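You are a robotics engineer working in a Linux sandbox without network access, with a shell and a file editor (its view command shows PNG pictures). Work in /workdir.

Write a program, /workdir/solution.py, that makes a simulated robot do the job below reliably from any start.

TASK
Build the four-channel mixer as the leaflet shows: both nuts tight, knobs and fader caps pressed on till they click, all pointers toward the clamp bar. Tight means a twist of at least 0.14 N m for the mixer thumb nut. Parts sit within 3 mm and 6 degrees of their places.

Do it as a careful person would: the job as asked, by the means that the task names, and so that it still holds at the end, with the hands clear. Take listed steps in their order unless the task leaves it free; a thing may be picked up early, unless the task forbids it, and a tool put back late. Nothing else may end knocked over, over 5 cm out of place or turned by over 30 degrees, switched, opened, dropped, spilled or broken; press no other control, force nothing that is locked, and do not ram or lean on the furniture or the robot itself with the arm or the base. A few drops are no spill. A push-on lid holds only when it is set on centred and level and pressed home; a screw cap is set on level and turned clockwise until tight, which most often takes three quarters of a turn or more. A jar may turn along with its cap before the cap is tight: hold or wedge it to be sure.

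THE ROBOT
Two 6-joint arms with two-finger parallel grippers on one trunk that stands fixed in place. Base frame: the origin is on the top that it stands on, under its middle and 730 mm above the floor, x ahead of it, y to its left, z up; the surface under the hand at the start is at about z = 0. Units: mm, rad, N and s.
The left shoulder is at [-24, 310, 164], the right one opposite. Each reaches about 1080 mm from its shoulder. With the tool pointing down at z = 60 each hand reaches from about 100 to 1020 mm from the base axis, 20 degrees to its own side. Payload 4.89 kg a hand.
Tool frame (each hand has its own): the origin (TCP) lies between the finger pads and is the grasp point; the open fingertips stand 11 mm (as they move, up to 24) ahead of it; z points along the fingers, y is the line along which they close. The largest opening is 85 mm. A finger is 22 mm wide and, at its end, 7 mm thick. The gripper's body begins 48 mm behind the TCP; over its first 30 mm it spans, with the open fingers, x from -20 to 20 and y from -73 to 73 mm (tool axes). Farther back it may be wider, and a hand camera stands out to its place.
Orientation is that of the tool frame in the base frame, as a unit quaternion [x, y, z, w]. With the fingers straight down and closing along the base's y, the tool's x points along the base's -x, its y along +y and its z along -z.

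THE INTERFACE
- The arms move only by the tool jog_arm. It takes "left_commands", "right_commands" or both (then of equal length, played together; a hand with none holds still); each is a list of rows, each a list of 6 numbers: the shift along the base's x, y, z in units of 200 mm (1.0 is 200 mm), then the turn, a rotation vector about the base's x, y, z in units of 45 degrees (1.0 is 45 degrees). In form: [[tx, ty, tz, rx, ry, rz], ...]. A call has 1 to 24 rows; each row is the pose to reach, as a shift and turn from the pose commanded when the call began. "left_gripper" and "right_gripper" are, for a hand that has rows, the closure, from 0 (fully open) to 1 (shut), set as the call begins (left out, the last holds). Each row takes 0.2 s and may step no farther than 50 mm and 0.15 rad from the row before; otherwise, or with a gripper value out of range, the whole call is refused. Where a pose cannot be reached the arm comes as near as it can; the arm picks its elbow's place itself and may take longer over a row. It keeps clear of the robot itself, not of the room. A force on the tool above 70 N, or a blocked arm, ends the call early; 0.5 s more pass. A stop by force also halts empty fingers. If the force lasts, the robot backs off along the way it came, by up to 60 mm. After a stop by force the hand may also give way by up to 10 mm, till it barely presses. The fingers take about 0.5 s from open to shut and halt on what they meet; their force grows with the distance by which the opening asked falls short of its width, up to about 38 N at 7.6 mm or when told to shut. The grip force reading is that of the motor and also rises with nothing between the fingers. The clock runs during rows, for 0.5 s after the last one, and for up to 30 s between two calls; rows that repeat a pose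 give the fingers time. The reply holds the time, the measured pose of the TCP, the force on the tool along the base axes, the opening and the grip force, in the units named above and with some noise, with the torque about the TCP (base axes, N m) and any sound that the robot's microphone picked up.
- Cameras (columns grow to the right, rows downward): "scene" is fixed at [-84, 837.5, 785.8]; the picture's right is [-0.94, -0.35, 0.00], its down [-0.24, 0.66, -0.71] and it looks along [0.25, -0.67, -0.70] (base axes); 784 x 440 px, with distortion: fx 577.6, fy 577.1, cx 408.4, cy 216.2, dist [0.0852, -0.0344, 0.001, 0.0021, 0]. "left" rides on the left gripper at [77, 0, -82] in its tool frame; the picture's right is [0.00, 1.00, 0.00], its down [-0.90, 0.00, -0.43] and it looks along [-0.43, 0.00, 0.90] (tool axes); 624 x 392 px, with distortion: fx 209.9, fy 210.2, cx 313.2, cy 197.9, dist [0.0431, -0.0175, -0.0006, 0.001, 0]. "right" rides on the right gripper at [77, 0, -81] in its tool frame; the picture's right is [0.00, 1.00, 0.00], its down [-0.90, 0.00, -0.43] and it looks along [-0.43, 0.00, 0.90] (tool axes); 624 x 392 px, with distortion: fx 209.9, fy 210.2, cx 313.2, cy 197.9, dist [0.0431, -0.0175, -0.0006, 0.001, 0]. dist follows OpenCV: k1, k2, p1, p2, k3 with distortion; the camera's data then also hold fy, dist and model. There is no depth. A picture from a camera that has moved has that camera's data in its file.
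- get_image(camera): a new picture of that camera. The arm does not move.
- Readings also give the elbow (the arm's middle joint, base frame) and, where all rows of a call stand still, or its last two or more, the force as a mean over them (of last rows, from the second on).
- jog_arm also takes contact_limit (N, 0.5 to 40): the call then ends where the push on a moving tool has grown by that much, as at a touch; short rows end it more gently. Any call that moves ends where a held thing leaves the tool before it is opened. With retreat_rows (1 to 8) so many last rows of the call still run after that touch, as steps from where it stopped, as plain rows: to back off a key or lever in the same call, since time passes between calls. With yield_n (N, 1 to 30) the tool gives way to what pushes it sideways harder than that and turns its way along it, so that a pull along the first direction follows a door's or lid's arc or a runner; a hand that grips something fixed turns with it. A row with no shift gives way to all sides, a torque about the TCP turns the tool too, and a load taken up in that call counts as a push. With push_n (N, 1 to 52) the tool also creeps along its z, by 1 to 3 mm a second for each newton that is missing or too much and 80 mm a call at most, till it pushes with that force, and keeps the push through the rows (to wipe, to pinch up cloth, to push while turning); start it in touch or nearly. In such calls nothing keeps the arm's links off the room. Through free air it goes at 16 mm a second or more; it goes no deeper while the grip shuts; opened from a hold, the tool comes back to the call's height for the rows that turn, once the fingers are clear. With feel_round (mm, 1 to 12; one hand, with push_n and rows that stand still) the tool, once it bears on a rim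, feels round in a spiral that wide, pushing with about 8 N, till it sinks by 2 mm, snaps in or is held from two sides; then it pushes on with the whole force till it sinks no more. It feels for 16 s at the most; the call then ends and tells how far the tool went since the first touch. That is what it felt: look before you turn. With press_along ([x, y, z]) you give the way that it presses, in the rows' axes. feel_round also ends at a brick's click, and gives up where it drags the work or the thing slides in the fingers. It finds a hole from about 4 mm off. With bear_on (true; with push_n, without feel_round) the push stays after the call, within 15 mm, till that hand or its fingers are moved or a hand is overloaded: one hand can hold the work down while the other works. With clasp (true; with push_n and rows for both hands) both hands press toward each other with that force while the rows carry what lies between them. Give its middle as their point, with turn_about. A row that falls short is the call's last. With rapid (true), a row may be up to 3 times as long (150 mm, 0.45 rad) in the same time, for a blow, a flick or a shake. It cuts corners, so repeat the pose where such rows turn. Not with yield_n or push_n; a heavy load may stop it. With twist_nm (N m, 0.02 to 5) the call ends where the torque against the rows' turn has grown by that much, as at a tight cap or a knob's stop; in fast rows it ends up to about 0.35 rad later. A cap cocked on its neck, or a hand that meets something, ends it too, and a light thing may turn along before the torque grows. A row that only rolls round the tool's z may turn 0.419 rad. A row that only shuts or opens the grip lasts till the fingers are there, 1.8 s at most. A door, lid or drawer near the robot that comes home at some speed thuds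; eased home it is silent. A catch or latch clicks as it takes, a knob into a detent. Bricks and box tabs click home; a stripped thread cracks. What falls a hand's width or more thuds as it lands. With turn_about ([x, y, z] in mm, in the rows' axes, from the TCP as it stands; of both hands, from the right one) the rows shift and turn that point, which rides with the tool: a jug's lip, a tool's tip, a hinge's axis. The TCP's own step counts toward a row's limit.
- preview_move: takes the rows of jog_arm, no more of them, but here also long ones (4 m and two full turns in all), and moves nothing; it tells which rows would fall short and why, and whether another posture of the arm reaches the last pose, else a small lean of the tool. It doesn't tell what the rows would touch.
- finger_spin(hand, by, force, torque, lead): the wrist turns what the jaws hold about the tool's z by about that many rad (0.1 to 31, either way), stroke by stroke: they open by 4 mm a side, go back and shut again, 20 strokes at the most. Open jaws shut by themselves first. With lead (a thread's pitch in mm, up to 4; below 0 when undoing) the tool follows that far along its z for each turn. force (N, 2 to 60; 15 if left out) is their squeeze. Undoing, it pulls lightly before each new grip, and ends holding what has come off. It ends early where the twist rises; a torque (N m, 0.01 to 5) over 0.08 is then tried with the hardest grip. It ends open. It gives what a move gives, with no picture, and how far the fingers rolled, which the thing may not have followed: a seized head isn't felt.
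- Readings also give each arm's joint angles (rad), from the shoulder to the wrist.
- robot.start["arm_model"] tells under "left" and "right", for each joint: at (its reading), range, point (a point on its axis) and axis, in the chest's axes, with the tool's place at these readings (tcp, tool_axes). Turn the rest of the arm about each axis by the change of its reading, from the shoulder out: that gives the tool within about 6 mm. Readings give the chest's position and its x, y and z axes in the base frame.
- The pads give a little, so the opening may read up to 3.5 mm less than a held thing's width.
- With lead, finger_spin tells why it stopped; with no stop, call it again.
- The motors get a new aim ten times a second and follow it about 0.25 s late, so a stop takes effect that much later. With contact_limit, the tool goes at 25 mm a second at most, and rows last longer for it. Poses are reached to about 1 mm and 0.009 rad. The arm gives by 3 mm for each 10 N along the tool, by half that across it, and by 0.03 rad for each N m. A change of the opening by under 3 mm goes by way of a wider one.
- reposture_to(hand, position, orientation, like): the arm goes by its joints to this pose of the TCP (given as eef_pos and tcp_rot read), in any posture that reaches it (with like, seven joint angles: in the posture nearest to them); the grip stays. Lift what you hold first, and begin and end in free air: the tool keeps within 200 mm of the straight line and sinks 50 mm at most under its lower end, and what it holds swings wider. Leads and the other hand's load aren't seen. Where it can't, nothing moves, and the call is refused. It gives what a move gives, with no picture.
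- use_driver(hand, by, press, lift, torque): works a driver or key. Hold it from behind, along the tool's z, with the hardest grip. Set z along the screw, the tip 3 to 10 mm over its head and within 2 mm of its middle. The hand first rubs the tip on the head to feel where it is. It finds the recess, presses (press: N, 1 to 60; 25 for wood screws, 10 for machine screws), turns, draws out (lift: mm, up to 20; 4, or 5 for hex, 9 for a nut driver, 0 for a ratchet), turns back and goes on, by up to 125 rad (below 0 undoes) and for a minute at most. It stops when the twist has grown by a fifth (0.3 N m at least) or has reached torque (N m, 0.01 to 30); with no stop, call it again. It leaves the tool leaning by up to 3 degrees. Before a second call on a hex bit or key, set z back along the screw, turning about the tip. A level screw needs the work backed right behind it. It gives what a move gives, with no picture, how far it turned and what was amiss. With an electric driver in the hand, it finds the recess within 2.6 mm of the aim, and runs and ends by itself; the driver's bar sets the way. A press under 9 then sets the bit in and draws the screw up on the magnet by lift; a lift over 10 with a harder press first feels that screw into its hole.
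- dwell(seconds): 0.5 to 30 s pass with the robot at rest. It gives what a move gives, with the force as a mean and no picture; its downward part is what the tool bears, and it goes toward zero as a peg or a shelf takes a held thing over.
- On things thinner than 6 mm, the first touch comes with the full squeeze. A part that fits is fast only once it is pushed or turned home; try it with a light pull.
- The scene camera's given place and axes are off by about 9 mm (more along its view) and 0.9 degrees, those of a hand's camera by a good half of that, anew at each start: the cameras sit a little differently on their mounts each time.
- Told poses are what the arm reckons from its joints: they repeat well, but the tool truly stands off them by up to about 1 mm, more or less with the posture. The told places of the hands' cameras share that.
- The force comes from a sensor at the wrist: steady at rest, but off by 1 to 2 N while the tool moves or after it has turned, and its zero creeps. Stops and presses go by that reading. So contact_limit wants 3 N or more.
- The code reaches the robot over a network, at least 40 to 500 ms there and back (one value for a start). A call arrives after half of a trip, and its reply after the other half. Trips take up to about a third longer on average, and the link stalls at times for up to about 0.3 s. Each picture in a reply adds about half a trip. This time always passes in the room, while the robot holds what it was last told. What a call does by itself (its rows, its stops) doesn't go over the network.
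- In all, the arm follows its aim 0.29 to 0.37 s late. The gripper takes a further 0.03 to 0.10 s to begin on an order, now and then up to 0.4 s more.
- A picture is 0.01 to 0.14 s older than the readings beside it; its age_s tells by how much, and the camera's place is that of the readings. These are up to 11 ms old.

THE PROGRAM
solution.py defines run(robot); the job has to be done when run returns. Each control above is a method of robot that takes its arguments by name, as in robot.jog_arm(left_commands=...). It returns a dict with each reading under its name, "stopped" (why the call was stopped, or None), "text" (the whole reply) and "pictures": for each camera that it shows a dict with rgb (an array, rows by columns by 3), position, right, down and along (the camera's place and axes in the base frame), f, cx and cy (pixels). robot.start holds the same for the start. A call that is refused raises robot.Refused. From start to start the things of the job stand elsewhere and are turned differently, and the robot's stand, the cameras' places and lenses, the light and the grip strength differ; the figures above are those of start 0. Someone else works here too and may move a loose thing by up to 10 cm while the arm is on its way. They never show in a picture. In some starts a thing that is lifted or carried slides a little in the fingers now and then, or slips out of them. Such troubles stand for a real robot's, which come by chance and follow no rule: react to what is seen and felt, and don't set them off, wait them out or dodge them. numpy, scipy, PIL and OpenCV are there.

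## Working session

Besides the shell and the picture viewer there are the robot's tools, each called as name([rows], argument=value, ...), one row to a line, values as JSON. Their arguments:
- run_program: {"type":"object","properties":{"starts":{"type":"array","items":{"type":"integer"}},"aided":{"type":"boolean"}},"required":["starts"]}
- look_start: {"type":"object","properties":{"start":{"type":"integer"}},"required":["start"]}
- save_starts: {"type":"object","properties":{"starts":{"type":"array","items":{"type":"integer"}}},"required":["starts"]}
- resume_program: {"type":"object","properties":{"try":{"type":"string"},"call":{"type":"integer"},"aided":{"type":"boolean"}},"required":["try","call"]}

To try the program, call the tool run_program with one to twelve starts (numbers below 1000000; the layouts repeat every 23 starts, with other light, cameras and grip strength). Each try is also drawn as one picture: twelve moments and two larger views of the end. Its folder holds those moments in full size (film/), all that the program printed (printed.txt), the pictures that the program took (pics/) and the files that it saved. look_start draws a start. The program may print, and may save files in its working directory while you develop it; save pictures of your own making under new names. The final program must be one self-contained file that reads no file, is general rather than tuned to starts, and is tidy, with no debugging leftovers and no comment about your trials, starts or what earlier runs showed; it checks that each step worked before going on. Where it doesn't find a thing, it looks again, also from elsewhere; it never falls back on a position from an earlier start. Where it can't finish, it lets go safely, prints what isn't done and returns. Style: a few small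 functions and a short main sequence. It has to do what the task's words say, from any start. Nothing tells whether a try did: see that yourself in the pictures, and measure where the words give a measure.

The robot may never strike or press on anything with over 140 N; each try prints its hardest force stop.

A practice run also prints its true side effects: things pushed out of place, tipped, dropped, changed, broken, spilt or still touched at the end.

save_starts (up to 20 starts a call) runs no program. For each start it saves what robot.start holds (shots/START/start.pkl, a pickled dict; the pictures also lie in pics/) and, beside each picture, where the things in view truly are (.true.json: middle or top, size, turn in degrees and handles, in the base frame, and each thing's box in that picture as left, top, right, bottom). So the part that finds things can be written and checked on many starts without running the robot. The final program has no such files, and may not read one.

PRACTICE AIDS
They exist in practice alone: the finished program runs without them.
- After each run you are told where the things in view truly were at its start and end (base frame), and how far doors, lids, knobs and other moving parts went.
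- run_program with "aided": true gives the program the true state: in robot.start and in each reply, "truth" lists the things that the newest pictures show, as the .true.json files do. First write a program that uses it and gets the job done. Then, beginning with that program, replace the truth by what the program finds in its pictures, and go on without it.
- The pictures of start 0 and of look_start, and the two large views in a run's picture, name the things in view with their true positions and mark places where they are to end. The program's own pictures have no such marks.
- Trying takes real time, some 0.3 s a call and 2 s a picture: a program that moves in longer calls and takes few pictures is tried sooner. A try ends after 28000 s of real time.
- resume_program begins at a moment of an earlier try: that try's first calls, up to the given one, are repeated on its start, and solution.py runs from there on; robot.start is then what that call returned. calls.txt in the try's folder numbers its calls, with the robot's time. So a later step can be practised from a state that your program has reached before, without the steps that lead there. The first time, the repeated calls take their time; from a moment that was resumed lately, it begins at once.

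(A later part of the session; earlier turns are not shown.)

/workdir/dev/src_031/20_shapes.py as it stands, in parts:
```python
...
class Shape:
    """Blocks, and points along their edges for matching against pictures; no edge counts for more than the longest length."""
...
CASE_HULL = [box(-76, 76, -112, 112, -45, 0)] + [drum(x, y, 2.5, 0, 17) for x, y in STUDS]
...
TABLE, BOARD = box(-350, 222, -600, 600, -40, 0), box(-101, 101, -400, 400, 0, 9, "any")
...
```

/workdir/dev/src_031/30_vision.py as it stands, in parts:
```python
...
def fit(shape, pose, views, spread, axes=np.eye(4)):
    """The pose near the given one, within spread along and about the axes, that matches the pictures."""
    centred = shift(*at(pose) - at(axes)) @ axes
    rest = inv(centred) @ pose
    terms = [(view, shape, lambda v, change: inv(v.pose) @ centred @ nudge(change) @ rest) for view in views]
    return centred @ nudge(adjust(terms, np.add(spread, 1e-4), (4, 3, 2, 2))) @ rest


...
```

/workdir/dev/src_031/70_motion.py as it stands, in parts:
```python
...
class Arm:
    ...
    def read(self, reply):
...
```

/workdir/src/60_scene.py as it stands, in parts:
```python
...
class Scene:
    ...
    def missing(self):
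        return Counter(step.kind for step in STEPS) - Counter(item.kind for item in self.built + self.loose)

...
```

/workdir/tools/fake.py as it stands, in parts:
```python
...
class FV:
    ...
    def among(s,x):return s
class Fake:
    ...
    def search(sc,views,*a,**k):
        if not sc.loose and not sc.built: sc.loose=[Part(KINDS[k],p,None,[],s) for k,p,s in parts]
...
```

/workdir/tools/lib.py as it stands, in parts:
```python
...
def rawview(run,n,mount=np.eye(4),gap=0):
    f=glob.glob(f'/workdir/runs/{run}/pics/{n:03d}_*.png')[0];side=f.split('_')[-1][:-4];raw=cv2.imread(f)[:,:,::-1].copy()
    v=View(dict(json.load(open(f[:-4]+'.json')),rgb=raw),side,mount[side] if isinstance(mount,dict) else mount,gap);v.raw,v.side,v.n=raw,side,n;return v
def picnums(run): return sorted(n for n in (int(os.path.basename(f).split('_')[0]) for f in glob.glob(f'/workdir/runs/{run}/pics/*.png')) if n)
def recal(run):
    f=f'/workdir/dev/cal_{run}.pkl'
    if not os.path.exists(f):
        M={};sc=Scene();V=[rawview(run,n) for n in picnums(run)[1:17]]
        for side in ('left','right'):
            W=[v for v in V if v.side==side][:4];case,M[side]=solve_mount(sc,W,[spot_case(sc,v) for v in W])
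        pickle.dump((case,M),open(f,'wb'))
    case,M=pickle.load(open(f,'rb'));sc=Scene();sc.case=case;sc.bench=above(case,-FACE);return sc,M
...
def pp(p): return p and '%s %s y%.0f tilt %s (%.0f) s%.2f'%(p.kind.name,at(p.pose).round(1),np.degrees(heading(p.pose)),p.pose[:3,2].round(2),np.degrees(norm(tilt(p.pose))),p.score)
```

```bash
cd /workdir && cat tools/fake.py && cat tools/lib.py && cat tools/mk.py && cat dev/stress.py && cat dev/logwrap.py && ls runs | tail -20 && df -h . | tail -1
```

```text
exec(open('/workdir/tools/lib.py').read())
import traceback
class Refused(Exception): pass
class FV:
    def __init__(s,picture,side,mount,gap):
        s.told=told(picture);s.tool=s.told@inv(CAMERAS[side]);s.pose=s.told
    def correct(s,m):pass
    def among(s,x):return s
class Fake:
    Refused=Refused
    def __init__(s,n):
        s.start=pickle.load(open(f'/workdir/shots/{n}/start.pkl','rb'));s.t=0;s.calls=0;s.pics=0
        s.P={k:told(s.start['pictures'][k])@inv(CAMERAS[k]) for k in('left','right')};s.gap={k:85 for k in s.P};s.width={k:0 for k in s.P}
        s.b={k:at(s.P[k])-s.start[k+'_eef_pos'] for k in s.P}
    def reply(s,text=''):
        r={'stopped':None,'text':text}
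        for k in s.P: r[k+'_eef_pos']=list(at(s.P[k])-s.b[k]);r[k+'_tcp_rot']=list(Rotation.from_matrix(s.P[k][:3,:3]).as_quat());r[k+'_finger_gap']=s.gap[k]
        return r
    def jog_arm(s,**a):
        k='left' if 'left_commands' in a else 'right';rows=np.array(a[k+'_commands']);assert 1<=len(rows)<=24
        m=3 if a.get('rapid') else 1;last=s.P[k]
        for r in rows:
            P=turn(*r[3:]*pi/4)@s.P[k];P[:3,3]=at(s.P[k])+200*r[:3]
            w=rotvec(P@inv(last));roll=abs(unit(w)@last[:3,2])>0.9999
            if norm(at(P)-at(last))>50*m or norm(w)>(max(0.419*(roll and norm(at(P)-at(last))<0.2),0.15*m)): raise Refused(f'row {norm(at(P)-at(last))} {norm(w)} {a.keys()}')
            last=P
        s.P[k]=last;s.t+=0.2*len(rows)+0.7;s.calls+=1
        if k+'_gripper' in a:
            g=85*(1-a[k+'_gripper']);assert 0<=a[k+'_gripper']<=1
            s.gap[k]=21.3 if abs(g-19)<.01 else max(g,s.width[k])
        return s.reply('heard: snap' if 'contact_limit' in a else '')
    def finger_spin(s,hand,**a): s.t+=20;return s.reply('rose to the torque')
    def get_image(s,camera):
        s.pics+=1;s.t+=.3;T=s.P[camera]@CAMERAS[camera]
        return {'pictures':{camera:dict(position=at(T),right=T[:3,0],down=T[:3,1],along=T[:3,2])}}
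View=FV
VERB='-v' in sys.argv
for n in [int(a) for a in sys.argv[1:] if a!='-v']:
    case,bench,parts=pickle.load(open(f'/workdir/dev/sc0/scene{n%23}.pkl','rb'));R=Fake(n);out=[]
    if '_fetch' not in globals(): _fetch,_go,_plan=fetch,Arm.go,plan
    spot_case=lambda sc,v:case
    solve_mount=lambda *a:(case,np.eye(4))
    agreement=lambda *a:1
    fit=lambda shape,pose,*a:pose
    def search(sc,views,*a,**k):
        if not sc.loose and not sc.built: sc.loose=[Part(KINDS[k],p,None,[],s) for k,p,s in parts]
    Scene.search=search;Scene.review=lambda sc,v,p:p;Scene.follow_case=lambda *a:True
    measure_hold=lambda *a:True
    sits_right=seen_at_place=lambda *a:True
    def fetch(cell,part,grip):
        R.width[grip.arm.side]=grip.width;ok=_fetch(cell,part,grip);R.width[grip.arm.side]=0
        if not ok: out.append(f'FETCHFAIL {part.kind.name}')
        return ok
    def go(arm,goal,gap=None):
        t=time.time();ok=_go(arm,goal,gap)
        if not ok: out.append(f'NOGO {arm.side} {np.round(arm.coordinates(arm.aim),1)} -> {np.round(arm.coordinates(goal),1)} m={arm.margins(goal[None],arm.gap if gap is None else gap,arm.scene.solids(),arm.load).ravel().round()} {traceback.extract_stack()[-2].name} {time.time()-t:.0f}s')
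        elif time.time()-t>4: out.append(f'slow go {time.time()-t:.0f}')
        return ok
    Arm.go=go
    def plan(cell,part,step):
        t=time.time();m=_plan(cell,part,step)
        if VERB or not m or m.station is not None or time.time()-t>5:
            out.append(f'{step.kind.name} at {at(part.pose).round()} tilt {np.degrees(norm(tilt(part.pose))):.0f}: '+('NOPLAN' if not m else f'{m.grip.arm.side} w{m.grip.width} c{m.grip.cost:.1f} {np.round(m.grip.arm.coordinates(part.pose@m.grip.pose)[3:],2)} -> {"place" if m.station is None else np.round(m.grip.arm.coordinates(m.station.pose@m.grip.pose),2)}')+f' {time.time()-t:.0f}s')
        return m
    t0=time.time();print('==',n)
    try: run(R)
    except Exception: print(traceback.format_exc()[-900:])
    seen=[]
    for o in out:
        if o not in seen: seen.append(o)
    print('   '+'\n   '.join(seen[:40 if VERB else 9]));print(f'   sim {R.t:.0f} calls {R.calls} pics {R.pics} cpu {time.time()-t0:.0f}',flush=True)
import os;os.environ['OMP_NUM_THREADS']=os.environ['OPENBLAS_NUM_THREADS']='1'
import sys,glob,pickle,time,re
import numpy as np,cv2
np.set_printoptions(precision=2,suppress=True,linewidth=200)
_src=''.join(open(f).read() for f in sorted(glob.glob('/workdir/src/*.py')))
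open('/tmp/built.py','w').write(_src);cv2.setNumThreads(1)
exec(compile(_src,'/tmp/built.py','exec'))
def load(d):
    if not d.startswith(('runs','/')): d='runs/'+d
    return pickle.load(open('/workdir/'+d+'/log.pkl','rb'))
def toolpose(r,side):
    p=shift(*r[side+'_eef_pos']);p[:3,:3]=Rotation.from_quat(r[side+'_tcp_rot']).as_matrix();return p
def told(p):
    T=shift(*p['position']);T[:3,:3]=Rotation.from_matrix(np.c_[p['right'],p['down'],p['along']]).as_matrix();return T
try: NOM=pickle.load(open('/tmp/nom.pkl','rb'))
except Exception:
    NOM={}
    for side in ('left','right'):
        A=np.array([inv(toolpose(r,side))@told(r['pictures'][side]) for r in (pickle.load(open(f'/workdir/shots/{k}/start.pkl','rb')) for k in range(40))])
        print(side,at(A).mean(0),at(A).std(0),np.degrees(rotvec(A)).mean(0),np.degrees(rotvec(A)).std(0));NOM[side]=nudge(np.r_[at(A).mean(0),rotvec(A).mean(0)])
    pickle.dump(NOM,open('/tmp/nom.pkl','wb'))
def mkview(l,mount=np.eye(4)):
    v=View(l[2]['pictures'][l[1]],l[1],mount,l[3][l[1]+'_finger_gap']);v.raw=l[2]['pictures'][l[1]]['rgb'];v.side=l[1];v.tag=l[0];v.truth=l[2].get('truth',[]);return v
def draw(view,items,ctr=None,half=None,sc=2,text='',gamma=0.8,mask=False):
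    raw=getattr(view,'raw',None)
    if raw is None: raw=np.uint8(view.rgb)
    if ctr is None: c=np.array([311.5,195.5]);hw=np.array([312,196])
    else: c=view.pixels(apply(inv(view.pose),np.array([ctr],float)))[0];hw=np.array([half,half])
    M=np.array([[-sc,0,(c[0]+hw[0])*sc],[0,-sc,(c[1]+hw[1])*sc]]);size=tuple(int(k) for k in 2*hw*sc)
    im=cv2.warpAffine(raw,M,size,flags=cv2.INTER_CUBIC);im=(255*(im/255)**gamma).astype('u1')
    if mask: im[cv2.Canny(np.uint8(cv2.warpAffine(view.free,M,size)*255),50,100)>0]=(255,0,255)
    for shape,pose in items:
        m=view.match(shape,inv(view.pose)@pose,2)
        if not m: continue
        for q,s,o in zip((m.found-m.offset[:,None]*m.across)@M[:,:2].T+M[:,2],m.strength,m.offset):
            cv2.circle(im,(int(round(q[0])),int(round(q[1]))),1 if sc>1.5 else 0,(0,255,255) if s>0.3 and abs(o)<1 else (255,0,255),-1)
    cv2.putText(im,text,(3,12),0,0.42,(0,0,0),3);cv2.putText(im,text,(3,12),0,0.42,(255,255,0),1)
    return im
def tile(ims,cols,out='/workdir/view/a.png'):
    ims=list(ims)
    while len(ims)%cols: ims.append(np.zeros_like(ims[0]))
    cv2.imwrite(out,np.vstack([np.hstack(ims[i:i+cols]) for i in range(0,len(ims),cols)])[:,:,::-1])
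CY={s:32 for s in range(23)};CY.update({5:-18,16:-18,6:-68,14:-68,21:-68,8:-118,9:82})
def calib(s,L,side,shape=None,pads=None):
    CASE=shape or Shape(CASE_FRAME+list(SLOTS.values()),3)
    V=[mkview(l) for l in L if l[0]=='cal' and l[1]==side];P=shift(293,CY[s%23],54)
    T=[(v,CASE,lambda v,c:inv(v.told@nudge(c[6:]))@P@nudge(c)) for v in V]
    c=adjust(T,[3,3,.01,.0001,.0001,.001,1,1,1,.001,.001,.001],(14,12,10,8,5))
    c=adjust(T,[9,9,.01,.001,.001,.1,4,4,8,.01,.01,.01],(5,3,2,2,2),c)
    if pads:
        for v in V: v.free[:]=1
        c=adjust(T+[(v,pads,lambda v,c:inv(v.told@nudge(c[6:]))@v.tool) for v in V],[9,9,.01,.001,.001,.1,4,4,8,.01,.01,.01],(3,2,2),c)
    for v in V: v.correct(nudge(c[6:]))
    return P@nudge(c),nudge(c[6:]),V,c
def ortho(v,P,x0,x1,y0,y1,z,s):
    Y,X=np.meshgrid(np.arange(y1,y0,-s),np.arange(x1,x0,-s));uv=v.pixels(apply(inv(v.pose)@P,np.stack([X,Y,0*X+z],-1)))
    return cv2.remap(v.raw,np.float32(uv),None,cv2.INTER_CUBIC)
SURV={int(d.split('start')[1])%23:d for d in sorted(glob.glob('runs/01[234]_start*',root_dir='/workdir'))}
def short(n): return n.replace(' mixer','').replace(' channel','').replace('mixer thumb ','').replace('fader ','').replace('clamp ','')
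def wire(view,solids,im,sc=1,col=(255,0,255)):
    for P,bl in solids:
        for b in bl:
            for a,c,*_ in block_edges(b):
                pts=apply(inv(view.pose)@P,np.linspace(a,c,max(2,int(norm(a-c)/6))))
                ok=(pts[:,2]>5)&(np.hypot(pts[:,0],pts[:,1])<1.85*pts[:,2])
                for q in view.pixels(pts[ok]):
                    x,y=int(round((623-q[0])*sc)),int(round((391-q[1])*sc))
                    if 0<=x<im.shape[1] and 0<=y<im.shape[0]: im[y,x]=col
    return im
def truepose(t):
    n=t['name'];c=t['centre']
    if 'strip' in n: return shift(*c)@turn(z=radians(t['yaw']+90))@shift(z=8)
    if 'nut' in n: return shift(*c)@turn(z=radians(t['yaw']))
    return shift(*c)@turn(z=radians(t['yaw']+90))
def blocks_of(n):
    if 'strip' in n: return strip_blocks(n.split()[0])
    if 'knob' in n: return knob_blocks(n.split()[0])
    return BAR_BLOCKS if 'bar' in n else NUT_BLOCKS if 'nut' in n else CAP_BLOCKS
PADS_=Shape([box(-8.7,8.7,s*0.5,s*6,-11.7,24.3,'any') for s in(-1,1)],1)

KINDS={s.kind.name:s.kind for s in STEPS}
def kindof(n): return KINDS[n.replace(' mixer','').replace(' channel','').replace('mixer ','')]
def compare(kind,P,truth):
    tr=[t for t in truth if 'tilt' in t and 'case' not in t['name'] and 'leaflet' not in t['name'] and 'board' not in t['name'] and kindof(t['name']) is kind]
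    if not tr: return None
    c=at(P@shift(z=-8 if 'strip' in kind.name else 0));t=min(tr,key=lambda t:norm(c-t['centre']));e=c-t['centre']
    if norm(e)>18: return None
    per=360/len(kind.twins);dy=0 if t['tilt']>30 or kind is NUT else (np.degrees(heading(P))-t['yaw']-90+per/2)%per-per/2
    return np.r_[e,dy,np.degrees(np.arccos(P[2,2].clip(-1,1))),t['tilt']]

@lru_cache(None)
def devlog(run): return pickle.load(open(f'/workdir/runs/{run}/dev.pkl','rb'))
def pic(run,n):
    d=devlog(run)[0][n];side=d['side'];st=d['state'];a=st['arms'][side=='right']
    fs=sorted((f for f in glob.glob(f'/workdir/runs/{run}/pics/*.png') if 'scene' not in f),key=lambda f:int(os.path.basename(f).split('_')[0]));ks=sorted(devlog(run)[0]);f=fs[ks.index(n)-len(ks)];assert side in f
    raw=cv2.imread(f)[:,:,::-1].copy()
    P=devlog(run)[0];mount=P[max(P)]['state']['arms'][side=='right']['mount']
    v=View(dict(d['pic'],rgb=raw),side,mount,d['gap']);v.raw,v.truth,v.side,v.n,v.arm,v.state=raw,d['truth'],side,n,a,st;return v
def scene_of(st,run=None):
    sc=Scene();sc.case,sc.bench,sc.built=st['case'],st['bench'],list(STEPS[:st['built']])
    for name,pose,score,studied,vs in st['loose']:
        p=Part(KINDS[name],pose);p.score,p.studied,p.vs=score,studied,vs;sc.loose.append(p)
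    return sc
def show(run,ns,cols=2,sc=1.25,over=True):
    ims=[]
    for n in ns:
        v=pic(run,n);s=scene_of(v.state);it=[(p.kind.shape,p.pose) for p in s.loose]
        if v.arm['load']: it.append((KINDS[v.arm['load']].shape,v.tool@v.arm['hold']))
        ims.append(draw(v,it if over else [],sc=sc,text=str(n)))
    tile(ims,cols)
def cell_of(st):
    cell=Cell.__new__(Cell);cell.scene=scene_of(st);cell.tried=[];cell.arms=[]
    for p in cell.scene.loose: p.rest=min([r for r in p.kind.rests if len(r.turns)],key=lambda r:abs(r.turns[:,2,:3]-p.pose[2,:3]).sum(1).min())
    for d in st['arms']:
        a=Arm.__new__(Arm);vars(a).update(d);a.scene=cell.scene;cell.arms.append(a)
        if a.load: a.load=KINDS[a.load]
        if a.grip: a.grip=Grip(0,a,*a.grip)
    cell.arms[0].other,cell.arms[1].other=cell.arms[::-1];return cell
def why(arm,pose,gap,solids):
    poses=pose[None];near,far,hand,spare=arm.balls(poses,gap);links=np.concatenate([near[:,6:],far],1);tips=carried(poses,finger_points(gap));other=np.concatenate(arm.other.balls(arm.other.home[None],50)[:3],1)
    return dict(zip('tips joint hand links self other'.split(),np.round(np.ravel([room_around(tips,solids)-1.2,spare,room_around(hand,solids)-4,room_around(links,solids)-8,room_between(np.concatenate([hand,tips[:,1:40:5]],1),near)-28,room_between(np.concatenate([links,hand],1),other)-32])).astype(int).tolist()))

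import json
def rawview(run,n,mount=np.eye(4),gap=0):
    f=glob.glob(f'/workdir/runs/{run}/pics/{n:03d}_*.png')[0];side=f.split('_')[-1][:-4];raw=cv2.imread(f)[:,:,::-1].copy()
    v=View(dict(json.load(open(f[:-4]+'.json')),rgb=raw),side,mount[side] if isinstance(mount,dict) else mount,gap);v.raw,v.side,v.n=raw,side,n;return v
def picnums(run): return sorted(n for n in (int(os.path.basename(f).split('_')[0]) for f in glob.glob(f'/workdir/runs/{run}/pics/*.png')) if n)
def recal(run):
    f=f'/workdir/dev/cal_{run}.pkl'
    if not os.path.exists(f):
        M={};sc=Scene();V=[rawview(run,n) for n in picnums(run)[1:17]]
        for side in ('left','right'):
            W=[v for v in V if v.side==side][:4];case,M[side]=solve_mount(sc,W,[spot_case(sc,v) for v in W])
        pickle.dump((case,M),open(f,'wb'))
    case,M=pickle.load(open(f,'rb'));sc=Scene();sc.case=case;sc.bench=above(case,-FACE);return sc,M
def rawcell(run,built=0):
    sc,M=recal(run);cell=cell_of(devlog('025_start16')[1][0]);cell.scene=sc;sc.built=list(STEPS[:built])
    for a in cell.arms:
        a.scene=sc;a.mount=M[a.side];a.home=a.aim=a.pose=tool(330,at(sc.bench)[1]+400*np.sign(a.foot[1]),250)
    return cell,M
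def pp(p): return p and '%s %s y%.0f tilt %s (%.0f) s%.2f'%(p.kind.name,at(p.pose).round(1),np.degrees(heading(p.pose)),p.pose[:3,2].round(2),np.degrees(norm(tilt(p.pose))),p.score)
"""mk.py [clean] [resume RUN STEP] [last N] [extra FILE]"""
import sys,glob,pickle,base64
a=sys.argv[1:];s=''.join(open(f).read() for f in sorted(glob.glob('/workdir/src/*.py')))
if 'clean' not in a:
    w=open('/workdir/dev/logwrap.py').read()
    if 'resume' in a:
        i=a.index('resume');st=pickle.load(open(f'/workdir/runs/{a[i+1]}/dev.pkl','rb'));st=st[0][int(a[i+2][1:])]['state'] if a[i+2][0]=='p' else st[1][int(a[i+2])];print('call',st['n'])
        w=w.replace('RESUME = None','RESUME = %r'%base64.b64encode(pickle.dumps(st)))
    if 'last' in a: w=w.replace('LAST = 99','LAST = '+a[a.index('last')+1])
    s+=w
    if 'extra' in a: s+=open(a[a.index('extra')+1]).read()
open('/workdir/solution.py','w').write(s);compile(s,'s','exec');print(len(s.splitlines()),'lines')

# ================================================================ dev: let go of the load on purpose while carrying it
_S['limit'] = 3200
_play = Arm.play; _drops = Counter(); _rng = [None]
PER_STEP = lambda n: 1
def _dropping(arm, poses, gap=None, **options):
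    n = len(arm.scene.built)
    if arm.load and sys._getframe(1).f_code.co_name == 'go' and len(poses) > 6 and _drops[n] < PER_STEP(n):
        rng = _rng[0] = _rng[0] or np.random.default_rng(int(abs(arm.mount[0, 3]) * 1e5))
        if rng.random() < 0.8:
            _drops[n] += 1; k = int(rng.integers(2, len(poses))); name = arm.load.name
            if not _play(arm, poses[:k], gap, **options): return False
            if at(arm.aim)[2] > 125:
                w = rng.normal(0, 0.12, 2).clip(-0.2, 0.2); P = [shift(*at(arm.aim)) @ turn(*w * f) @ shift(*-at(arm.aim)) @ arm.aim for f in (0.33, 0.66, 1)]
                if arm.margins(np.array(P), arm.gap, arm.scene.solids(), True).min() > 3: _play(arm, P)
            arm.load = None; _play(arm, [arm.aim] * 2, arm.gap + 6); _play(arm, [arm.aim] * 2, 0)
            r = arm.robot.r.get_image(camera='scene')
            tr = [(t['centre'], t['tilt']) for t in r.get('truth', []) if name.split()[0] in t['name'] and name.split()[1] in t['name']]
            _log('   # DROP', name, 'from', _tp(arm.aim), 'TRUE', tr)
            return False
    return _play(arm, poses, gap, **options)
Arm.play = _dropping


# ================================================================ dev logging
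import pickle, time, traceback, base64, sys
np.set_printoptions(precision=2, suppress=True, linewidth=200)
_F = open('log.txt', 'w'); _PICS = {}; _STATES = {}; _S = dict(n=0, clock=0, truth=[], cell=None)
_KINDS = {s.kind.name: s.kind for s in STEPS}
def _log(*a): print(*a, file=_F, flush=True)
def _pp(P): return '[%.1f %.1f %.1f y%.0f t%.0f]' % (*at(P), np.degrees(heading(P)), np.degrees(norm(tilt(P))))
def _tp(P): return '[%.1f %.1f %.1f y%.0f t%.0f]' % (*at(P), np.degrees(heading(P @ DOWN)), np.degrees(norm(tilt(P @ DOWN))))
def _err(kind, P):
    tr = [t for t in _S['truth'] if 'tilt' in t and t['name'].replace(' mixer', '').replace(' channel', '').replace('mixer ', '') == kind.name]
    if not tr: return ''
    c = at(P @ shift(z=-8 if 'strip' in kind.name else 0)); t = min(tr, key=lambda t: norm(c - t['centre'])); e = c - t['centre']
    if norm(e) > 25: return 'E(far)'
    per = 360 / len(kind.twins); dy = 0 if t['tilt'] > 30 else (np.degrees(heading(P)) - t['yaw'] - 90 + per / 2) % per - per / 2
    return 'E(%.1f %.1f %.1f y%.1f T%.0f)' % (*e, dy, t['tilt'])
def _state(cell):
    sc = cell.scene
    return dict(n=_S['n'], case=sc.case, bench=sc.bench, built=len(sc.built), loose=[(p.kind.name, p.pose, p.score, p.studied, [getattr(v, 'n', 0) for v in p.views]) for p in sc.loose],
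                arms=[{k: (v.name if k == 'load' and v else (v.pose, v.width, v.opening) if k == 'grip' and isinstance(v, Grip) else v) for k, v in vars(a).items() if k not in ('robot', 'scene', 'other')} for a in cell.arms])
class _Proxy:
    def __init__(s, robot): s.r, s.start, s.Refused = robot, robot.start, robot.Refused
    def __getattr__(s, name):
        def call(**a):
            who = '>'.join(f.name for f in traceback.extract_stack()[:-1] if f.name in _WHO)
            if _S['clock'] > _S.get('limit', 1650) and not _S.get('over'): _S['over'] = 1; raise Stuck('dev time limit')
            r = getattr(s.r, name)(**a); _S['n'] += 1
            if name == 'get_image':
                _S['truth'] = r.get('truth', []); _S['pic'] = r['pictures'][a['camera']]
                _log(_S['n'], 'PIC', a['camera'], who); return r
            side = a.get('hand') or ('left' if 'left_commands' in a else 'right'); _S['clock'] = r['clock']
            P = shift(*r[side + '_eef_pos']); P[:3, :3] = Rotation.from_quat(r[side + '_tcp_rot']).as_matrix()
            extra = ' | '.join(l for l in r['text'].split('\n') if l and not l.startswith(('left_', 'right_', 'chest', 'clock', 'left joints', 'right joints')))
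            opts = ' '.join('%s=%s' % (k, len(v) if k.endswith('commands') else round(85 * (1 - v), 1) if k.endswith('gripper') else v) for k, v in a.items() if k != 'rapid').replace(side + '_', '').replace('commands', 'n').replace('gripper', 'g')
            _log(_S['n'], '%.0fs' % r['clock'], side[0], who, opts, _tp(P), 'gap', r[side + '_finger_gap'], 'F', r[side + '_force'], 'Tz', r[side + '_torque'][2], extra[:330])
            return r
        return call
_WHO = {k for k, v in globals().items() if callable(v) and getattr(v, '__module__', None) == __name__ and not k.startswith('_')} - {'run', 'do_step', 'build_in'} | {'go'}
def _hook(owner, name, after, before=None):
    if (name not in owner) if isinstance(owner, dict) else not hasattr(owner, name): return
    old = owner[name] if isinstance(owner, dict) else getattr(owner, name)
    def new(*a, **k):
        if before: before(*a)
        t = time.process_time(); r = old(*a, **k); t = time.process_time() - t
        try: msg = after(r, *a)
        except Exception: msg = 'LOGERR ' + traceback.format_exc()[-200:]
        if msg is not None: _log('   #', name, msg, '(%.0fs cpu)' % t if t > 3 else '')
        return r
    if isinstance(owner, dict): owner[name] = new
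    else: setattr(owner, name, new)
def _look(v, arm):
    v.n = _S['n']; _PICS[v.n] = dict(side=arm.side, gap=arm.gap, pic={k: x for k, x in _S['pic'].items() if k != 'rgb'}, truth=_S['truth'], state=_state(_S['cell']))
def _part(p): return p and '%s %s s%.2f %s' % (p.kind.name, _pp(p.pose), p.score, _err(p.kind, p.pose))
def _case(sc):
    t = [t for t in _S['truth'] if 'case' in t['name']]
    return '%.1f %.1f %.2f' % (*at(sc.case)[:2], np.degrees(heading(sc.case))) + (' true %s %s' % (t[0].get('centre', t[0].get('top'))[:2], t[0].get('yaw')) if t else '')
def _begin(cell, step):
    _STATES[len(cell.scene.built)] = _state(cell); _log('=== STEP', len(cell.scene.built), step.kind.name, 'call', _S['n'], 't', _S['clock']); _dump()
def _dump():
    try: pickle.dump((_PICS, _STATES), open('dev.pkl', 'wb'))
    except Exception as e: _log('DUMPERR', e)
_G = globals()
_hook(Arm, 'look', _look)
_hook(Arm, 'route', lambda r, arm, goal, gap: None if r else 'NONE %s -> %s' % (_tp(arm.aim), _tp(goal)))
_hook(Cell, '__init__', lambda r, cell, robot: _S.update(cell=cell))
_hook(Scene, 'admit', lambda r, sc, p: _part(p) if p in sc.loose else None)
_hook(Scene, 'review', lambda r, sc, v, p: '%s -> %s missing %s' % (_part(p), bool(r), [k.name for k in sc.missing().elements()]))
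_hook(Scene, 'follow_case', lambda r, sc, *a: '%s %s' % (r, _case(sc)))
_hook(_G, 'survey', lambda r, cell: 'missing %s' % [k.name for k in cell.scene.missing().elements()])
_hook(_G, 'plan', lambda m, cell, p, step: _part(p) + (' NOPLAN' if not m else ' %s w%s o%s c%.1f %s -> %s' % (m.grip.arm.side, m.grip.width, m.grip.opening, m.grip.cost, _tp(p.pose @ m.grip.pose), 'place' if m.station is None else _pp(m.station.pose))))
_hook(_G, 'fetch', lambda r, *a: 'OK' if r else 'FAILED')
_hook(_G, 'measure_hold', lambda r, arm, v, *a: '%s %s %s %s %s' % (r, at(arm.hold), np.degrees(rotvec(arm.hold @ inv(_S['hold']))).round(1), _pp(v.tool @ arm.hold), _err(arm.load, v.tool @ arm.hold)), lambda arm, *a: _S.update(hold=arm.hold))
_hook(_G, 'line_up', lambda r, *a: 'FAILED' if r is None else _tp(r))
for _k in ('lay_in', 'press_on', 'screw_on', 'build_in'): _hook(_G, _k, lambda r, *a: 'OK' if r else 'FAILED')
_hook(_G, 'seen_at_place', lambda r, sc, step, *a: '%s PLACE %s' % (_part(r), _err(step.kind, sc.case @ step.place)))
_hook(_G, 'sits_right', lambda r, *a: None if r else 'FAILED')
_hook(_G, 'do_step', lambda *a: None, _begin)
_run = run
RESUME = None
def _restore(cell, robot):
    st = pickle.loads(base64.b64decode(RESUME)); _S['n'] = st['n']; _S['cell'] = cell
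    sc = cell.scene = Scene(); cell.tried = []; sc.case, sc.bench = st['case'], st['bench']; sc.built = list(STEPS[:st['built']])
    for name, pose, score, studied, _ in st['loose']:
        sc.loose.append(Part(_KINDS[name], pose, min([r for r in _KINDS[name].rests if len(r.turns)], key=lambda r: abs(r.turns[:, 2, :3] - pose[2, :3]).sum(1).min()), [], score)); sc.loose[-1].studied = studied
    cell.arms = []
    for d in st['arms']:
        a = Arm.__new__(Arm); vars(a).update(d); a.robot, a.scene = robot, sc; cell.arms.append(a)
        if 'left_eef_pos' in robot.start: a.load = None; a.read(robot.start); a.aim = a.pose
    cell.arms[0].other, cell.arms[1].other = cell.arms[::-1]
LAST = 99
def run(robot):
    if RESUME:
        Cell.__init__ = _restore; _G['find_case'] = _G['survey'] = lambda cell: None
    inner = do_step
    def step_(cell, step):
        if len(cell.scene.built) >= LAST: raise Stuck('dev stop')
        if not any(step is s for s in cell.scene.built): inner(cell, step)
    _G['do_step'] = step_
    try: _run(_Proxy(robot))
    except Exception: _log(traceback.format_exc()); print(traceback.format_exc()[-600:])
    _dump(); print('calls', _S['n'], 'clock', _S['clock'], 'cpu', round(time.process_time()), 'MB', __import__('resource').getrusage(0).ru_maxrss // 1024)
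025_start22
025_start5
026_start18
027_start18
028_start46
028_start49
028_start53
028_start64
029_start1018
029_start2030
029_start3021
029_start4021
030_start24
030_start29
030_start31
030_start33
031_start25
031_start32
031_start37
031_start52
/dev/vda        252G  4.4G   77G   6% /
```

```bash
cd /workdir && diff -r dev/src_031 src
```

```text
diff -r dev/src_031/60_scene.py src/60_scene.py
5c5
< SURE, LIKELY, GONE = 0.55, 0.35, 0.22  # shares of a part's edges that the pictures show
---
> SURE, FAIR, LIKELY, GONE = 0.55, 0.45, 0.35, 0.22  # shares of a part's edges that the pictures show
52a53,59
>     def lies_like(self, other):
>         return norm(at(self.pose) - at(other.pose)) < 5 and self.pose[:3, 2] @ other.pose[:3, 2] > 0.95
> 
>     @property
>     def on_case(self):
>         return at(self.pose)[2] > FACE + 1
> 
63c70
<         self.loose, self.built, self.doubts, self.flaws = [], [], [], []
---
>         self.loose, self.built, self.doubts, self.dismissed, self.flaws = [], [], [], [], []
155c162,164
<         if self.missing()[part.kind] and room_around(as_balls([at(part.pose)], 5)[None], [other.solid for other in self.known()])[0] > 0:
---
>         """Believes a sighting if such a part is missing and has room there; only the one being built in can be on the case."""
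>         room = room_around(as_balls([at(part.pose)], 5)[None], self.fixtures()[:-1] + [other.solid for other in self.known()])[0]
>         if self.missing()[part.kind] and room > 0 and (not part.on_case or part.kind is STEPS[len(self.built)].kind):
157a167,176
>     def dismiss(self, part):
>         """Drops a sighting that has come to nothing."""
>         self.loose = [other for other in self.loose if other is not part]
>         self.dismissed.append(part)
> 
>     def suspicion(self, part):
>         """What is taken off a sighting's score among the case's many edges, and where another has come to nothing."""
>         again = any(other.kind is part.kind and norm(at(other.pose) - at(part.pose)) < 25 for other in self.dismissed)
>         return 0.1 * part.on_case + 0.1 * again
> 
173c192
<                 known = self.known() + [part for part in doubtful if part.score > 0.45]
---
>                 known = self.known() + [part for part in doubtful if part.score > FAIR]
175a195
>                         part.score -= self.suspicion(part)
177,178d196
<             for part in doubtful:
<                 part.score -= 0.1 * (at(part.pose)[2] > FACE)
200,205d217
<     def remeasure(self, part, views):
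<         """The part as these views show it, the first of them new."""
<         same = Part(part.kind, part.pose, part.rest, self.witnesses(views, at(part.pose)) or views[:1]).refined()
<         found = self.explain([part.kind], views[0], unit(apply(part.pose, part.kind.anchors)[0] - at(views[0].pose)), views)
<         return found if found and found.score > same.score + 0.02 else same
< 
210,214c222,227
<         found = self.remeasure(part, [view] + part.views)
<         found.studied = part.studied
<         if self.still_there(found, view) <= GONE:
<             found = self.remeasure(part, [view])
<         if found.score > LIKELY:
---
>         views = [view] + part.views
>         same = Part(part.kind, part.pose, part.rest, self.witnesses(views, at(part.pose)) or [view]).refined()
>         found = self.explain([part.kind], view, unit(apply(part.pose, part.kind.anchors)[0] - at(view.pose)), views)
>         found = found if found and found.score > same.score + 0.02 else same
>         if found.score > (FAIR if found.on_case else LIKELY) and self.still_there(found, view) > GONE:
>             found.studied = part.studied and found.lies_like(part)
216c229,231
<         self.search([view], enough=0.45)
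---
>         else:
>             self.dismiss(part)
>         self.search([view], enough=FAIR)
diff -r dev/src_031/80_work.py src/80_work.py
104c104
<     """Arms and poses to look for a part from: over where the last hand was, close to faint sightings, and all over the table."""
---
>     """Arms and poses to look for a part from: round where the last hand was, close to faint sightings, and all over the table."""
110c110
<     return chain([(last, tool(*here[:2], 170, yaw or here[3]))], close_ups(), tour, close_ups())
---
>     return chain([(last, tool(*here[:2], 160, here[3] + yaw + side)) for side in (0, 2.1, -2.1)], close_ups(), tour, close_ups())
121c121
<                 scene.search(views[-1:], views[:-1], 0.38 if yaw else 0.45)
---
>                 scene.search(views[-1:], views[:-1], 0.38 if yaw else FAIR)
123c123
<             return sorted(parts, key=lambda part: -part.score - part.pose[2, 2] - part.studied - 9 * (at(part.pose)[2] > FACE))
---
>             return sorted(parts, key=lambda part: -part.score - part.pose[2, 2] - part.studied - 9 * part.on_case)
128,129c128,129
<     """Looks at a part that isn't standing upright from the side that it leans to and from the opposite one."""
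<     leaning = unit(part.pose[:3, 2] * [1, 1, 0])
---
>     """Checks a sighting from the side that the part leans to and from the opposite one."""
>     leaning = unit(part.pose[:3, 2] * [1, 1, 0] + [0, 0.05, 0])
134a135,136
>     if len(part.views) < 2:
>         cell.scene.dismiss(part)
178,179c180
<     lifted = arm.load and arm.slide(above(goal, HOVER), **gently) and arm.load
<     if lifted or arm.gap < 3:
---
>     if arm.load and arm.slide(above(goal, HOVER), **gently) and arm.load:
181d181
<     if lifted:
182a183,184
>     if arm.gap < 3:
>         cell.scene.dismiss(part)
340c342
<     return part if part.score > 0.45 and at(part.pose)[2] > at(place)[2] - 4 else None
---
>     return part if part.score > FAIR and at(part.pose)[2] > at(place)[2] - 4 else None
385c387
<         if parts[0].pose[2, 2] < 0.98 and not parts[0].studied:
---
>         if (parts[0].pose[2, 2] < 0.98 or parts[0].on_case) and not parts[0].studied:
388c390
<         part, move = next(((part, move) for part in parts if (move := plan(cell, part, step))), (None, None))
---
>         part, move = next(((part, move) for part in parts if (move := plan(cell, part, step)) or part.on_case), (parts[0], None))
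390c392,393
<             raise Stuck(f"no hand can get at the {step.kind.name}")
---
>             cell.scene.dismiss(part)
>             continue
398c401
<     raise Stuck(f"the {step.kind.name} won't go to its place")
---
>     raise Stuck(f"the {step.kind.name} can't be brought to its place")
```

```bash
cd /workdir && sed -i 's/Part(KINDS\[k\],p,None,\[\],s)/Part(KINDS[k],p,None,[0,0],s)/' tools/fake.py && (timeout 550 python tools/fake.py 0 > /tmp/f0.txt 2>&1 & timeout 550 python tools/fake.py 3 > /tmp/f3.txt 2>&1; wait; cat /tmp/f0.txt /tmp/f3.txt)
```

```text
== 0
Stopped: no loose blue knob is in sight.
Not done: blue knob, fader cap, fader cap, fader cap, fader cap.
   clamp bar at [ 217. -230.   14.] tilt 0: right w16 c2.0 [-1.57 -0.26 -0.  ] -> [ 298.28 -290.97   40.12   -2.52   -0.15    0.21] 2s
   red knob at [  95. -293.    9.] tilt 0: right w15.2 c1.6 [-1.52 -0.52 -0.03] -> [ 163.44 -118.54   31.05   -1.7    -0.52    0.07] 3s
   green knob at [470. -30.   9.] tilt 0: right w15.2 c1.0 [-0.63 -0.15 -0.21] -> [ 355.77 -159.42   39.82   -0.39   -0.1    -0.24] 3s
   green knob at [ 407. -305.    8.] tilt 0: right w15.2 c2.1 [-0.42 -0.    0.  ] -> [ 338.54 -176.     45.05   -0.39    0.      0.  ] 2s
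   blue knob at [ 455. -267.    8.] tilt 0: right w15.2 c0.6 [-0.29  0.   -0.  ] -> [ 298.23 -149.86   40.45   -0.39    0.      0.  ] 3s
   blue knob at [171. -19.   8.] tilt 90: right w15.2 c1.9 [ 3.19  0.01 -0.26] -> [ 306.65 -162.64   39.89    3.14   -0.     -0.26] 13s
   NOGO right [ 351.2 -139.9  160.     1.4    0.    -0. ] -> [ 351.2 -139.9  160.     3.5   -0.     0. ] m=[ 49. -56.  92.  84. 202. 670.] find 0s
   sim 696 calls 320 pics 118 cpu 41
== 3
The mixer is built.
   yellow strip at [462. -36.  34.] tilt 0: right w37 c2.9 [ 1.39  0.75 -0.26] -> [ 282.14 -145.1    53.49    0.05   -0.08   -0.79] 7s
   green strip at [208. 478.  34.] tilt 0: left w37 c1.1 [-0.26  0.13  0.51] -> [ 247.64 -172.95   58.32    1.55   -0.52    0.01] 8s
   clamp bar at [ 144. -286.   11.] tilt 4: right w16 c3.1 [-0.22  0.17  0.97] -> [ 285.8  -273.7    30.24   -1.12    0.94    0.45] 3s
   yellow knob at [ 475. -223.    9.] tilt 0: right w15.2 c1.2 [-0.17 -0.04 -0.26] -> [ 313.87 -160.51   39.62   -0.13   -0.03   -0.26] 3s
   green knob at [ 290. -406.    9.] tilt 0: right w15.2 c1.1 [ 0.09 -0.02  0.26] -> [ 259.02 -216.21   40.26    0.13   -0.03    0.26] 3s
   fader cap at [ 262. -367.   16.] tilt 0: right w12 c1.6 [-3.18  0.01  0.26] -> [ 319.84 -161.15   39.72   -2.14   -0.22    0.14] 1s
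   fader cap at [ 125. -234.    7.] tilt 0: right w20 c1.6 [-1.46 -0.26 -0.03] -> [ 274.28 -157.49   39.44   -1.07   -0.23   -0.13] 1s
   fader cap at [ 472. -134.    7.] tilt 0: right w20 c1.7 [ 0.41  0.11 -0.24] -> [ 356.04 -146.49   39.58    0.31    0.08   -0.25] 1s
   sim 687 calls 335 pics 90 cpu 41
```

```bash
cd /workdir && ls tools dev; for r in 028_start46 028_start49 028_start53 028_start64 029_start1018 029_start2030 029_start3021 029_start4021; do echo $r $(ls runs/$r/pics | grep png | head -24 | tr '\n' ' ' | sed 's/\.png//g'); done
```

```text
dev:
base.py
bound.pkl
cal.pkl
cal_029_start1018.pkl
cal_029_start2030.pkl
e1.py
e2.py
e3.py
e4.py
e5.py
e6.py
e7.py
e8.py
ex.py
logwrap.py
m0.pkl
s1.py
s1018.pkl
sc0
scene0.pkl
scene1.pkl
scene10.pkl
scene11.pkl
scene12.pkl
scene13.pkl
scene14.pkl
scene15.pkl
scene16.pkl
scene17.pkl
scene18.pkl
scene19.pkl
scene2.pkl
scene20.pkl
scene21.pkl
scene22.pkl
scene3.pkl
scene4.pkl
scene5.pkl
scene6.pkl
scene7.pkl
scene8.pkl
scene9.pkl
src_024
src_029
src_031
src_v0
stress.py
x_nut.py
x_prev.py

tools:
ba.py
cam.py
drops.py
ed.py
ends.py
fake.py
fk.sh
inv.py
invr.py
knobs.py
lg.sh
lib.py
mc.py
mc2.py
mk.py
mont.py
ov.py
pl.py
place.py
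recal.py
seg.sh
show.py
sl.py
truth.py
028_start46 000_left 000_right 000_scene 006_left 008_left 011_left 014_left 016_left 019_left 021_left 023_left 027_right 030_right 032_right 035_right 037_right 040_right 042_right 044_right 047_right 051_left 059_left 065_left 067_left
028_start49 000_left 000_right 000_scene 006_left 008_left 011_left 013_left 016_left 018_left 020_left 023_left 026_right 029_right 031_right 034_right 036_right 038_right 041_right 043_right 045_right 049_left 056_left 062_left 066_right
028_start53 000_left 000_right 000_scene 006_left 008_left 011_left 013_left 016_left 018_left 020_left 023_left 026_right 029_right 031_right 034_right 036_right 038_right 041_right 043_right 045_right 050_left 057_left 066_left 069_left
028_start64 000_left 000_right 000_scene 005_left 008_left 011_left 013_left 016_left 018_left 020_left 023_left 026_right 029_right 031_right 034_right 036_right 038_right 041_right 043_right 045_right 049_left 056_left 062_left 065_left
029_start1018 000_left 000_right 000_scene 006_left 008_left 011_left 013_left 016_left 018_left 020_left 023_left 026_right 029_right 031_right 034_right 036_right 038_right 041_right 043_right 045_right 050_left 058_left 064_left 071_left
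029_start2030 000_left 000_right 000_scene 005_left 008_left 010_left 013_left 015_left 018_left 020_left 022_left 026_right 028_right 031_right 033_right 036_right 038_right 040_right 043_right 045_right 049_left 057_left 063_left 070_left
029_start3021 000_left 000_right 000_scene 005_left 008_left 010_left 013_left 015_left 018_left 020_left 022_left 026_right 028_right 031_right 033_right 036_right 038_right 040_right 043_right 045_right 049_left 056_left 062_left 065_left
029_start4021 000_left 000_right 000_scene 006_left 008_left 011_left 013_left 016_left 018_left 021_left 023_left 027_right 029_right 032_right 034_right 037_right 039_right 041_right 044_right 046_right 051_left 059_left 065_left 067_left
```

```bash
cd /workdir && sed -i 's/Scene.review=lambda sc,v,p:p;/Scene.review=lambda sc,v,p:(p.views.append(0),p)[1];/' tools/fake.py && cat > tools/surv.py <<'E'
exec(open('/workdir/tools/lib.py').read())
for run in sys.argv[1:]:
    t=time.time();sc,M=recal(run);ns=picnums(run)[:17]
    V=[rawview(run,n,M) for n in ns];L=[v for v in V if v.side=='left'][5:8];R=[v for v in V if v.side=='right'][4:9];views=L+R
    sc.bench = fit(Shape([BOARD], 6), sc.bench, [view.among([(sc.case, CASE_HULL)]) for view in views], [2, 2, 0, 0, 0, 0.005])
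    sc.search(views)
    print(run,len(sc.loose),'missing',[k.name for k in sc.missing().elements()],'low',[pp(p) for p in sc.loose if p.score<0.5],'%.0fs'%(time.time()-t),flush=True)
E
(timeout 570 python tools/surv.py 028_start46 028_start49 028_start53 028_start64 031_start25 031_start32 > /tmp/s0.txt 2>&1 & timeout 570 python tools/surv.py 029_start1018 029_start2030 029_start3021 029_start4021 031_start37 031_start52 > /tmp/s1.txt 2>&1; wait; cat /tmp/s0.txt /tmp/s1.txt)
```

```text
028_start46 19 missing [] low ['blue knob [171.6 -18.1   7.8] y-108 tilt [1.   0.08 0.  ] (90) s0.48', 'green knob [ 405.5 -304.4    8.5] y-1 tilt [0. 0. 1.] (0) s0.47', 'clamp bar [ 398.  -220.2   22.6] y-178 tilt [-0.99  0.   -0.12] (97) s0.38', 'fader cap [448.3 -79.8   7. ] y62 tilt [ 0. -0.  1.] (0) s0.48', 'fader cap [ 470.  -127.3    7. ] y-124 tilt [-0.  0.  1.] (0) s0.47', 'fader cap [ 408.2 -103.7   11.7] y152 tilt [ 0.36 -0.04  0.93] (21) s0.45'] 127s
028_start49 19 missing [] low [] 46s
028_start53 19 missing [] low ['fader cap [  64.7 -154.7    7. ] y145 tilt [-0.  0.  1.] (0) s0.50'] 44s
028_start64 19 missing [] low [] 33s
031_start25 18 missing ['clamp bar'] low [] 99s
031_start32 19 missing [] low [] 79s
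029_start1018 19 missing [] low [] 49s
029_start2030 19 missing [] low ['thumb nut [ 183.1 -417.8   10. ] y-74 tilt [-0.79  0.07  0.61] (53) s0.37', 'fader cap [ 440.7 -325.9    7. ] y-67 tilt [-0. -0.  1.] (0) s0.49'] 65s
029_start3021 18 missing ['clamp bar'] low ['thumb nut [ 407.  -439.4   10.8] y-119 tilt [1.   0.02 0.  ] (90) s0.39', 'fader cap [ 421.9 -515.3    7. ] y84 tilt [-0.  0.  1.] (0) s0.47', 'fader cap [  59.2 -290.     5.8] y56 tilt [ 0.83 -0.56  0.  ] (90) s0.47'] 114s
029_start4021 19 missing [] low [] 42s
031_start37 19 missing [] low [] 47s
031_start52 19 missing [] low [] 66s
```

```bash
cd /workdir && for r in runs/031_*; do echo $r; tail -4 $r/printed.txt | cut -c1-250; done; cat tools/drops.py; cat tools/seg.sh; cat tools/ends.py; timeout 300 python tools/fake.py 0 | head -3; python tools/mk.py extra dev/stress.py
```

```text
runs/031_start25
Stopped: no hand can get at the yellow knob.
Not done: yellow knob, green knob, green knob, blue knob, blue knob, fader cap, fader cap, fader cap, fader cap.
calls 476 clock 966.1 cpu 217 MB 385
runs/031_start32
The green strip has slipped out of the left hand.
The blue strip has slipped out of the left hand.
The mixer is built.
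calls 876 clock 2032.3 cpu 418 MB 395
runs/031_start37
The mixer is built.
calls 856 clock 1958.4 cpu 468 MB 452
runs/031_start52
Stopped: the fader cap won't go to its place.
Not done: fader cap, fader cap, fader cap, fader cap.
calls 825 clock 2447.9 cpu 2508 MB 414
import sys,glob,re
for f in sorted(glob.glob(f'/workdir/runs/{sys.argv[1]}*/log.txt')):
    print(f.split('/')[-2]);t=open(f).read()
    for seg in re.split(r'(?=   # DROP|=== STEP)',t):
        if not seg.startswith('   # DROP'): continue
        name=re.match(r'   # DROP (.*?) from',seg)[1];plans=re.findall(r'# plan .*? (\[.*?\]) s(\S+) (E\(.*?\))? ?(\S+ ?\S*)',seg)
        print('  ',name,'looks',len(re.findall(r'PIC \w+ find',seg)),'study',len(re.findall(r'PIC \w+ study',seg)),'plans',len(plans),'fail',re.findall(r'# (\w+) FAILED',seg) or '','LEAN' if 'leant' in seg else '',*(plans[0] if plans else [seg.split('\n')[0][-90:]]))
#!/bin/bash
# seg.sh RUN dropindex [width]
awk -v k=$2 '/# DROP/{d++} /=== STEP/{if(d==k) exit} d==k' /workdir/runs/$1/log.txt | grep -E "DROP|# review|# plan|FAILED|NONE|stopped|leant|fetch g=0|# admit" | grep -v "line_up FAILED\|build_in FAILED\|set_down\|lower" | sed -e 's/ F \[\(.*\)\] Tz [-0-9.]*/ F[\1]/' -e 's/stopped in row \([0-9]*\) ([a-z]* hand): the force on the tool changed.*/CONTACT/' -e 's/head pan.*\] |\?//' -e 's/# review.*-> /rev /' -e 's/missing \[\]//' | grep -v "rev True" | cut -c1-${3:-170}
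import sys,glob,json,cv2,numpy as np
tiles=[]
for d in sorted(glob.glob(f'/workdir/runs/{sys.argv[1]}_start*')):
    f=sorted(glob.glob(d+'/pics/*.png'),key=lambda p:int(p.split('/')[-1].split('_')[0]))[-1]
    im=cv2.imread(f); c=json.load(open(f[:-4]+'.json'))
    R=np.c_[c['right'],c['down'],c['along']]; K=np.array([[c['f'],0,c['cx']],[0,c['fy'],c['cy']],[0,0,1]])
    ys,xs=np.meshgrid(np.arange(160,-95,-0.4),np.arange(385,205,-0.4))
    P=np.dstack([xs,ys,np.full_like(xs,70)]).reshape(-1,3)
    L=(P-c['position'])@R
    px=cv2.projectPoints(L,np.zeros(3),np.zeros(3),K,np.array(c['dist']))[0].reshape(*xs.shape,2).astype(np.float32)
    px[(L[:,2]<0.4*np.hypot(L[:,0],L[:,1])).reshape(xs.shape)]=-9
    t=cv2.remap(im,px,None,cv2.INTER_CUBIC)
    s=cv2.imread(sorted(glob.glob(d+"/film/*.png"))[-1])
    s=cv2.resize(s,(802,t.shape[0]),interpolation=cv2.INTER_CUBIC)
    cv2.putText(t,d.split('/')[-1],(5,20),0,0.7,(0,255,255),2)
    tiles.append(np.hstack([t,s]))
for i in range(0,len(tiles),4):
    cv2.imwrite(f'/tmp/ends{i//4}.png',np.vstack(tiles[i:i+4]))
== 0
The mixer is built.
   clamp bar at [ 217. -230.   14.] tilt 0: right w16 c2.0 [-1.57 -0.26 -0.  ] -> [ 298.28 -290.97   40.12   -2.52   -0.15    0.21] 2s
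1658 lines
```

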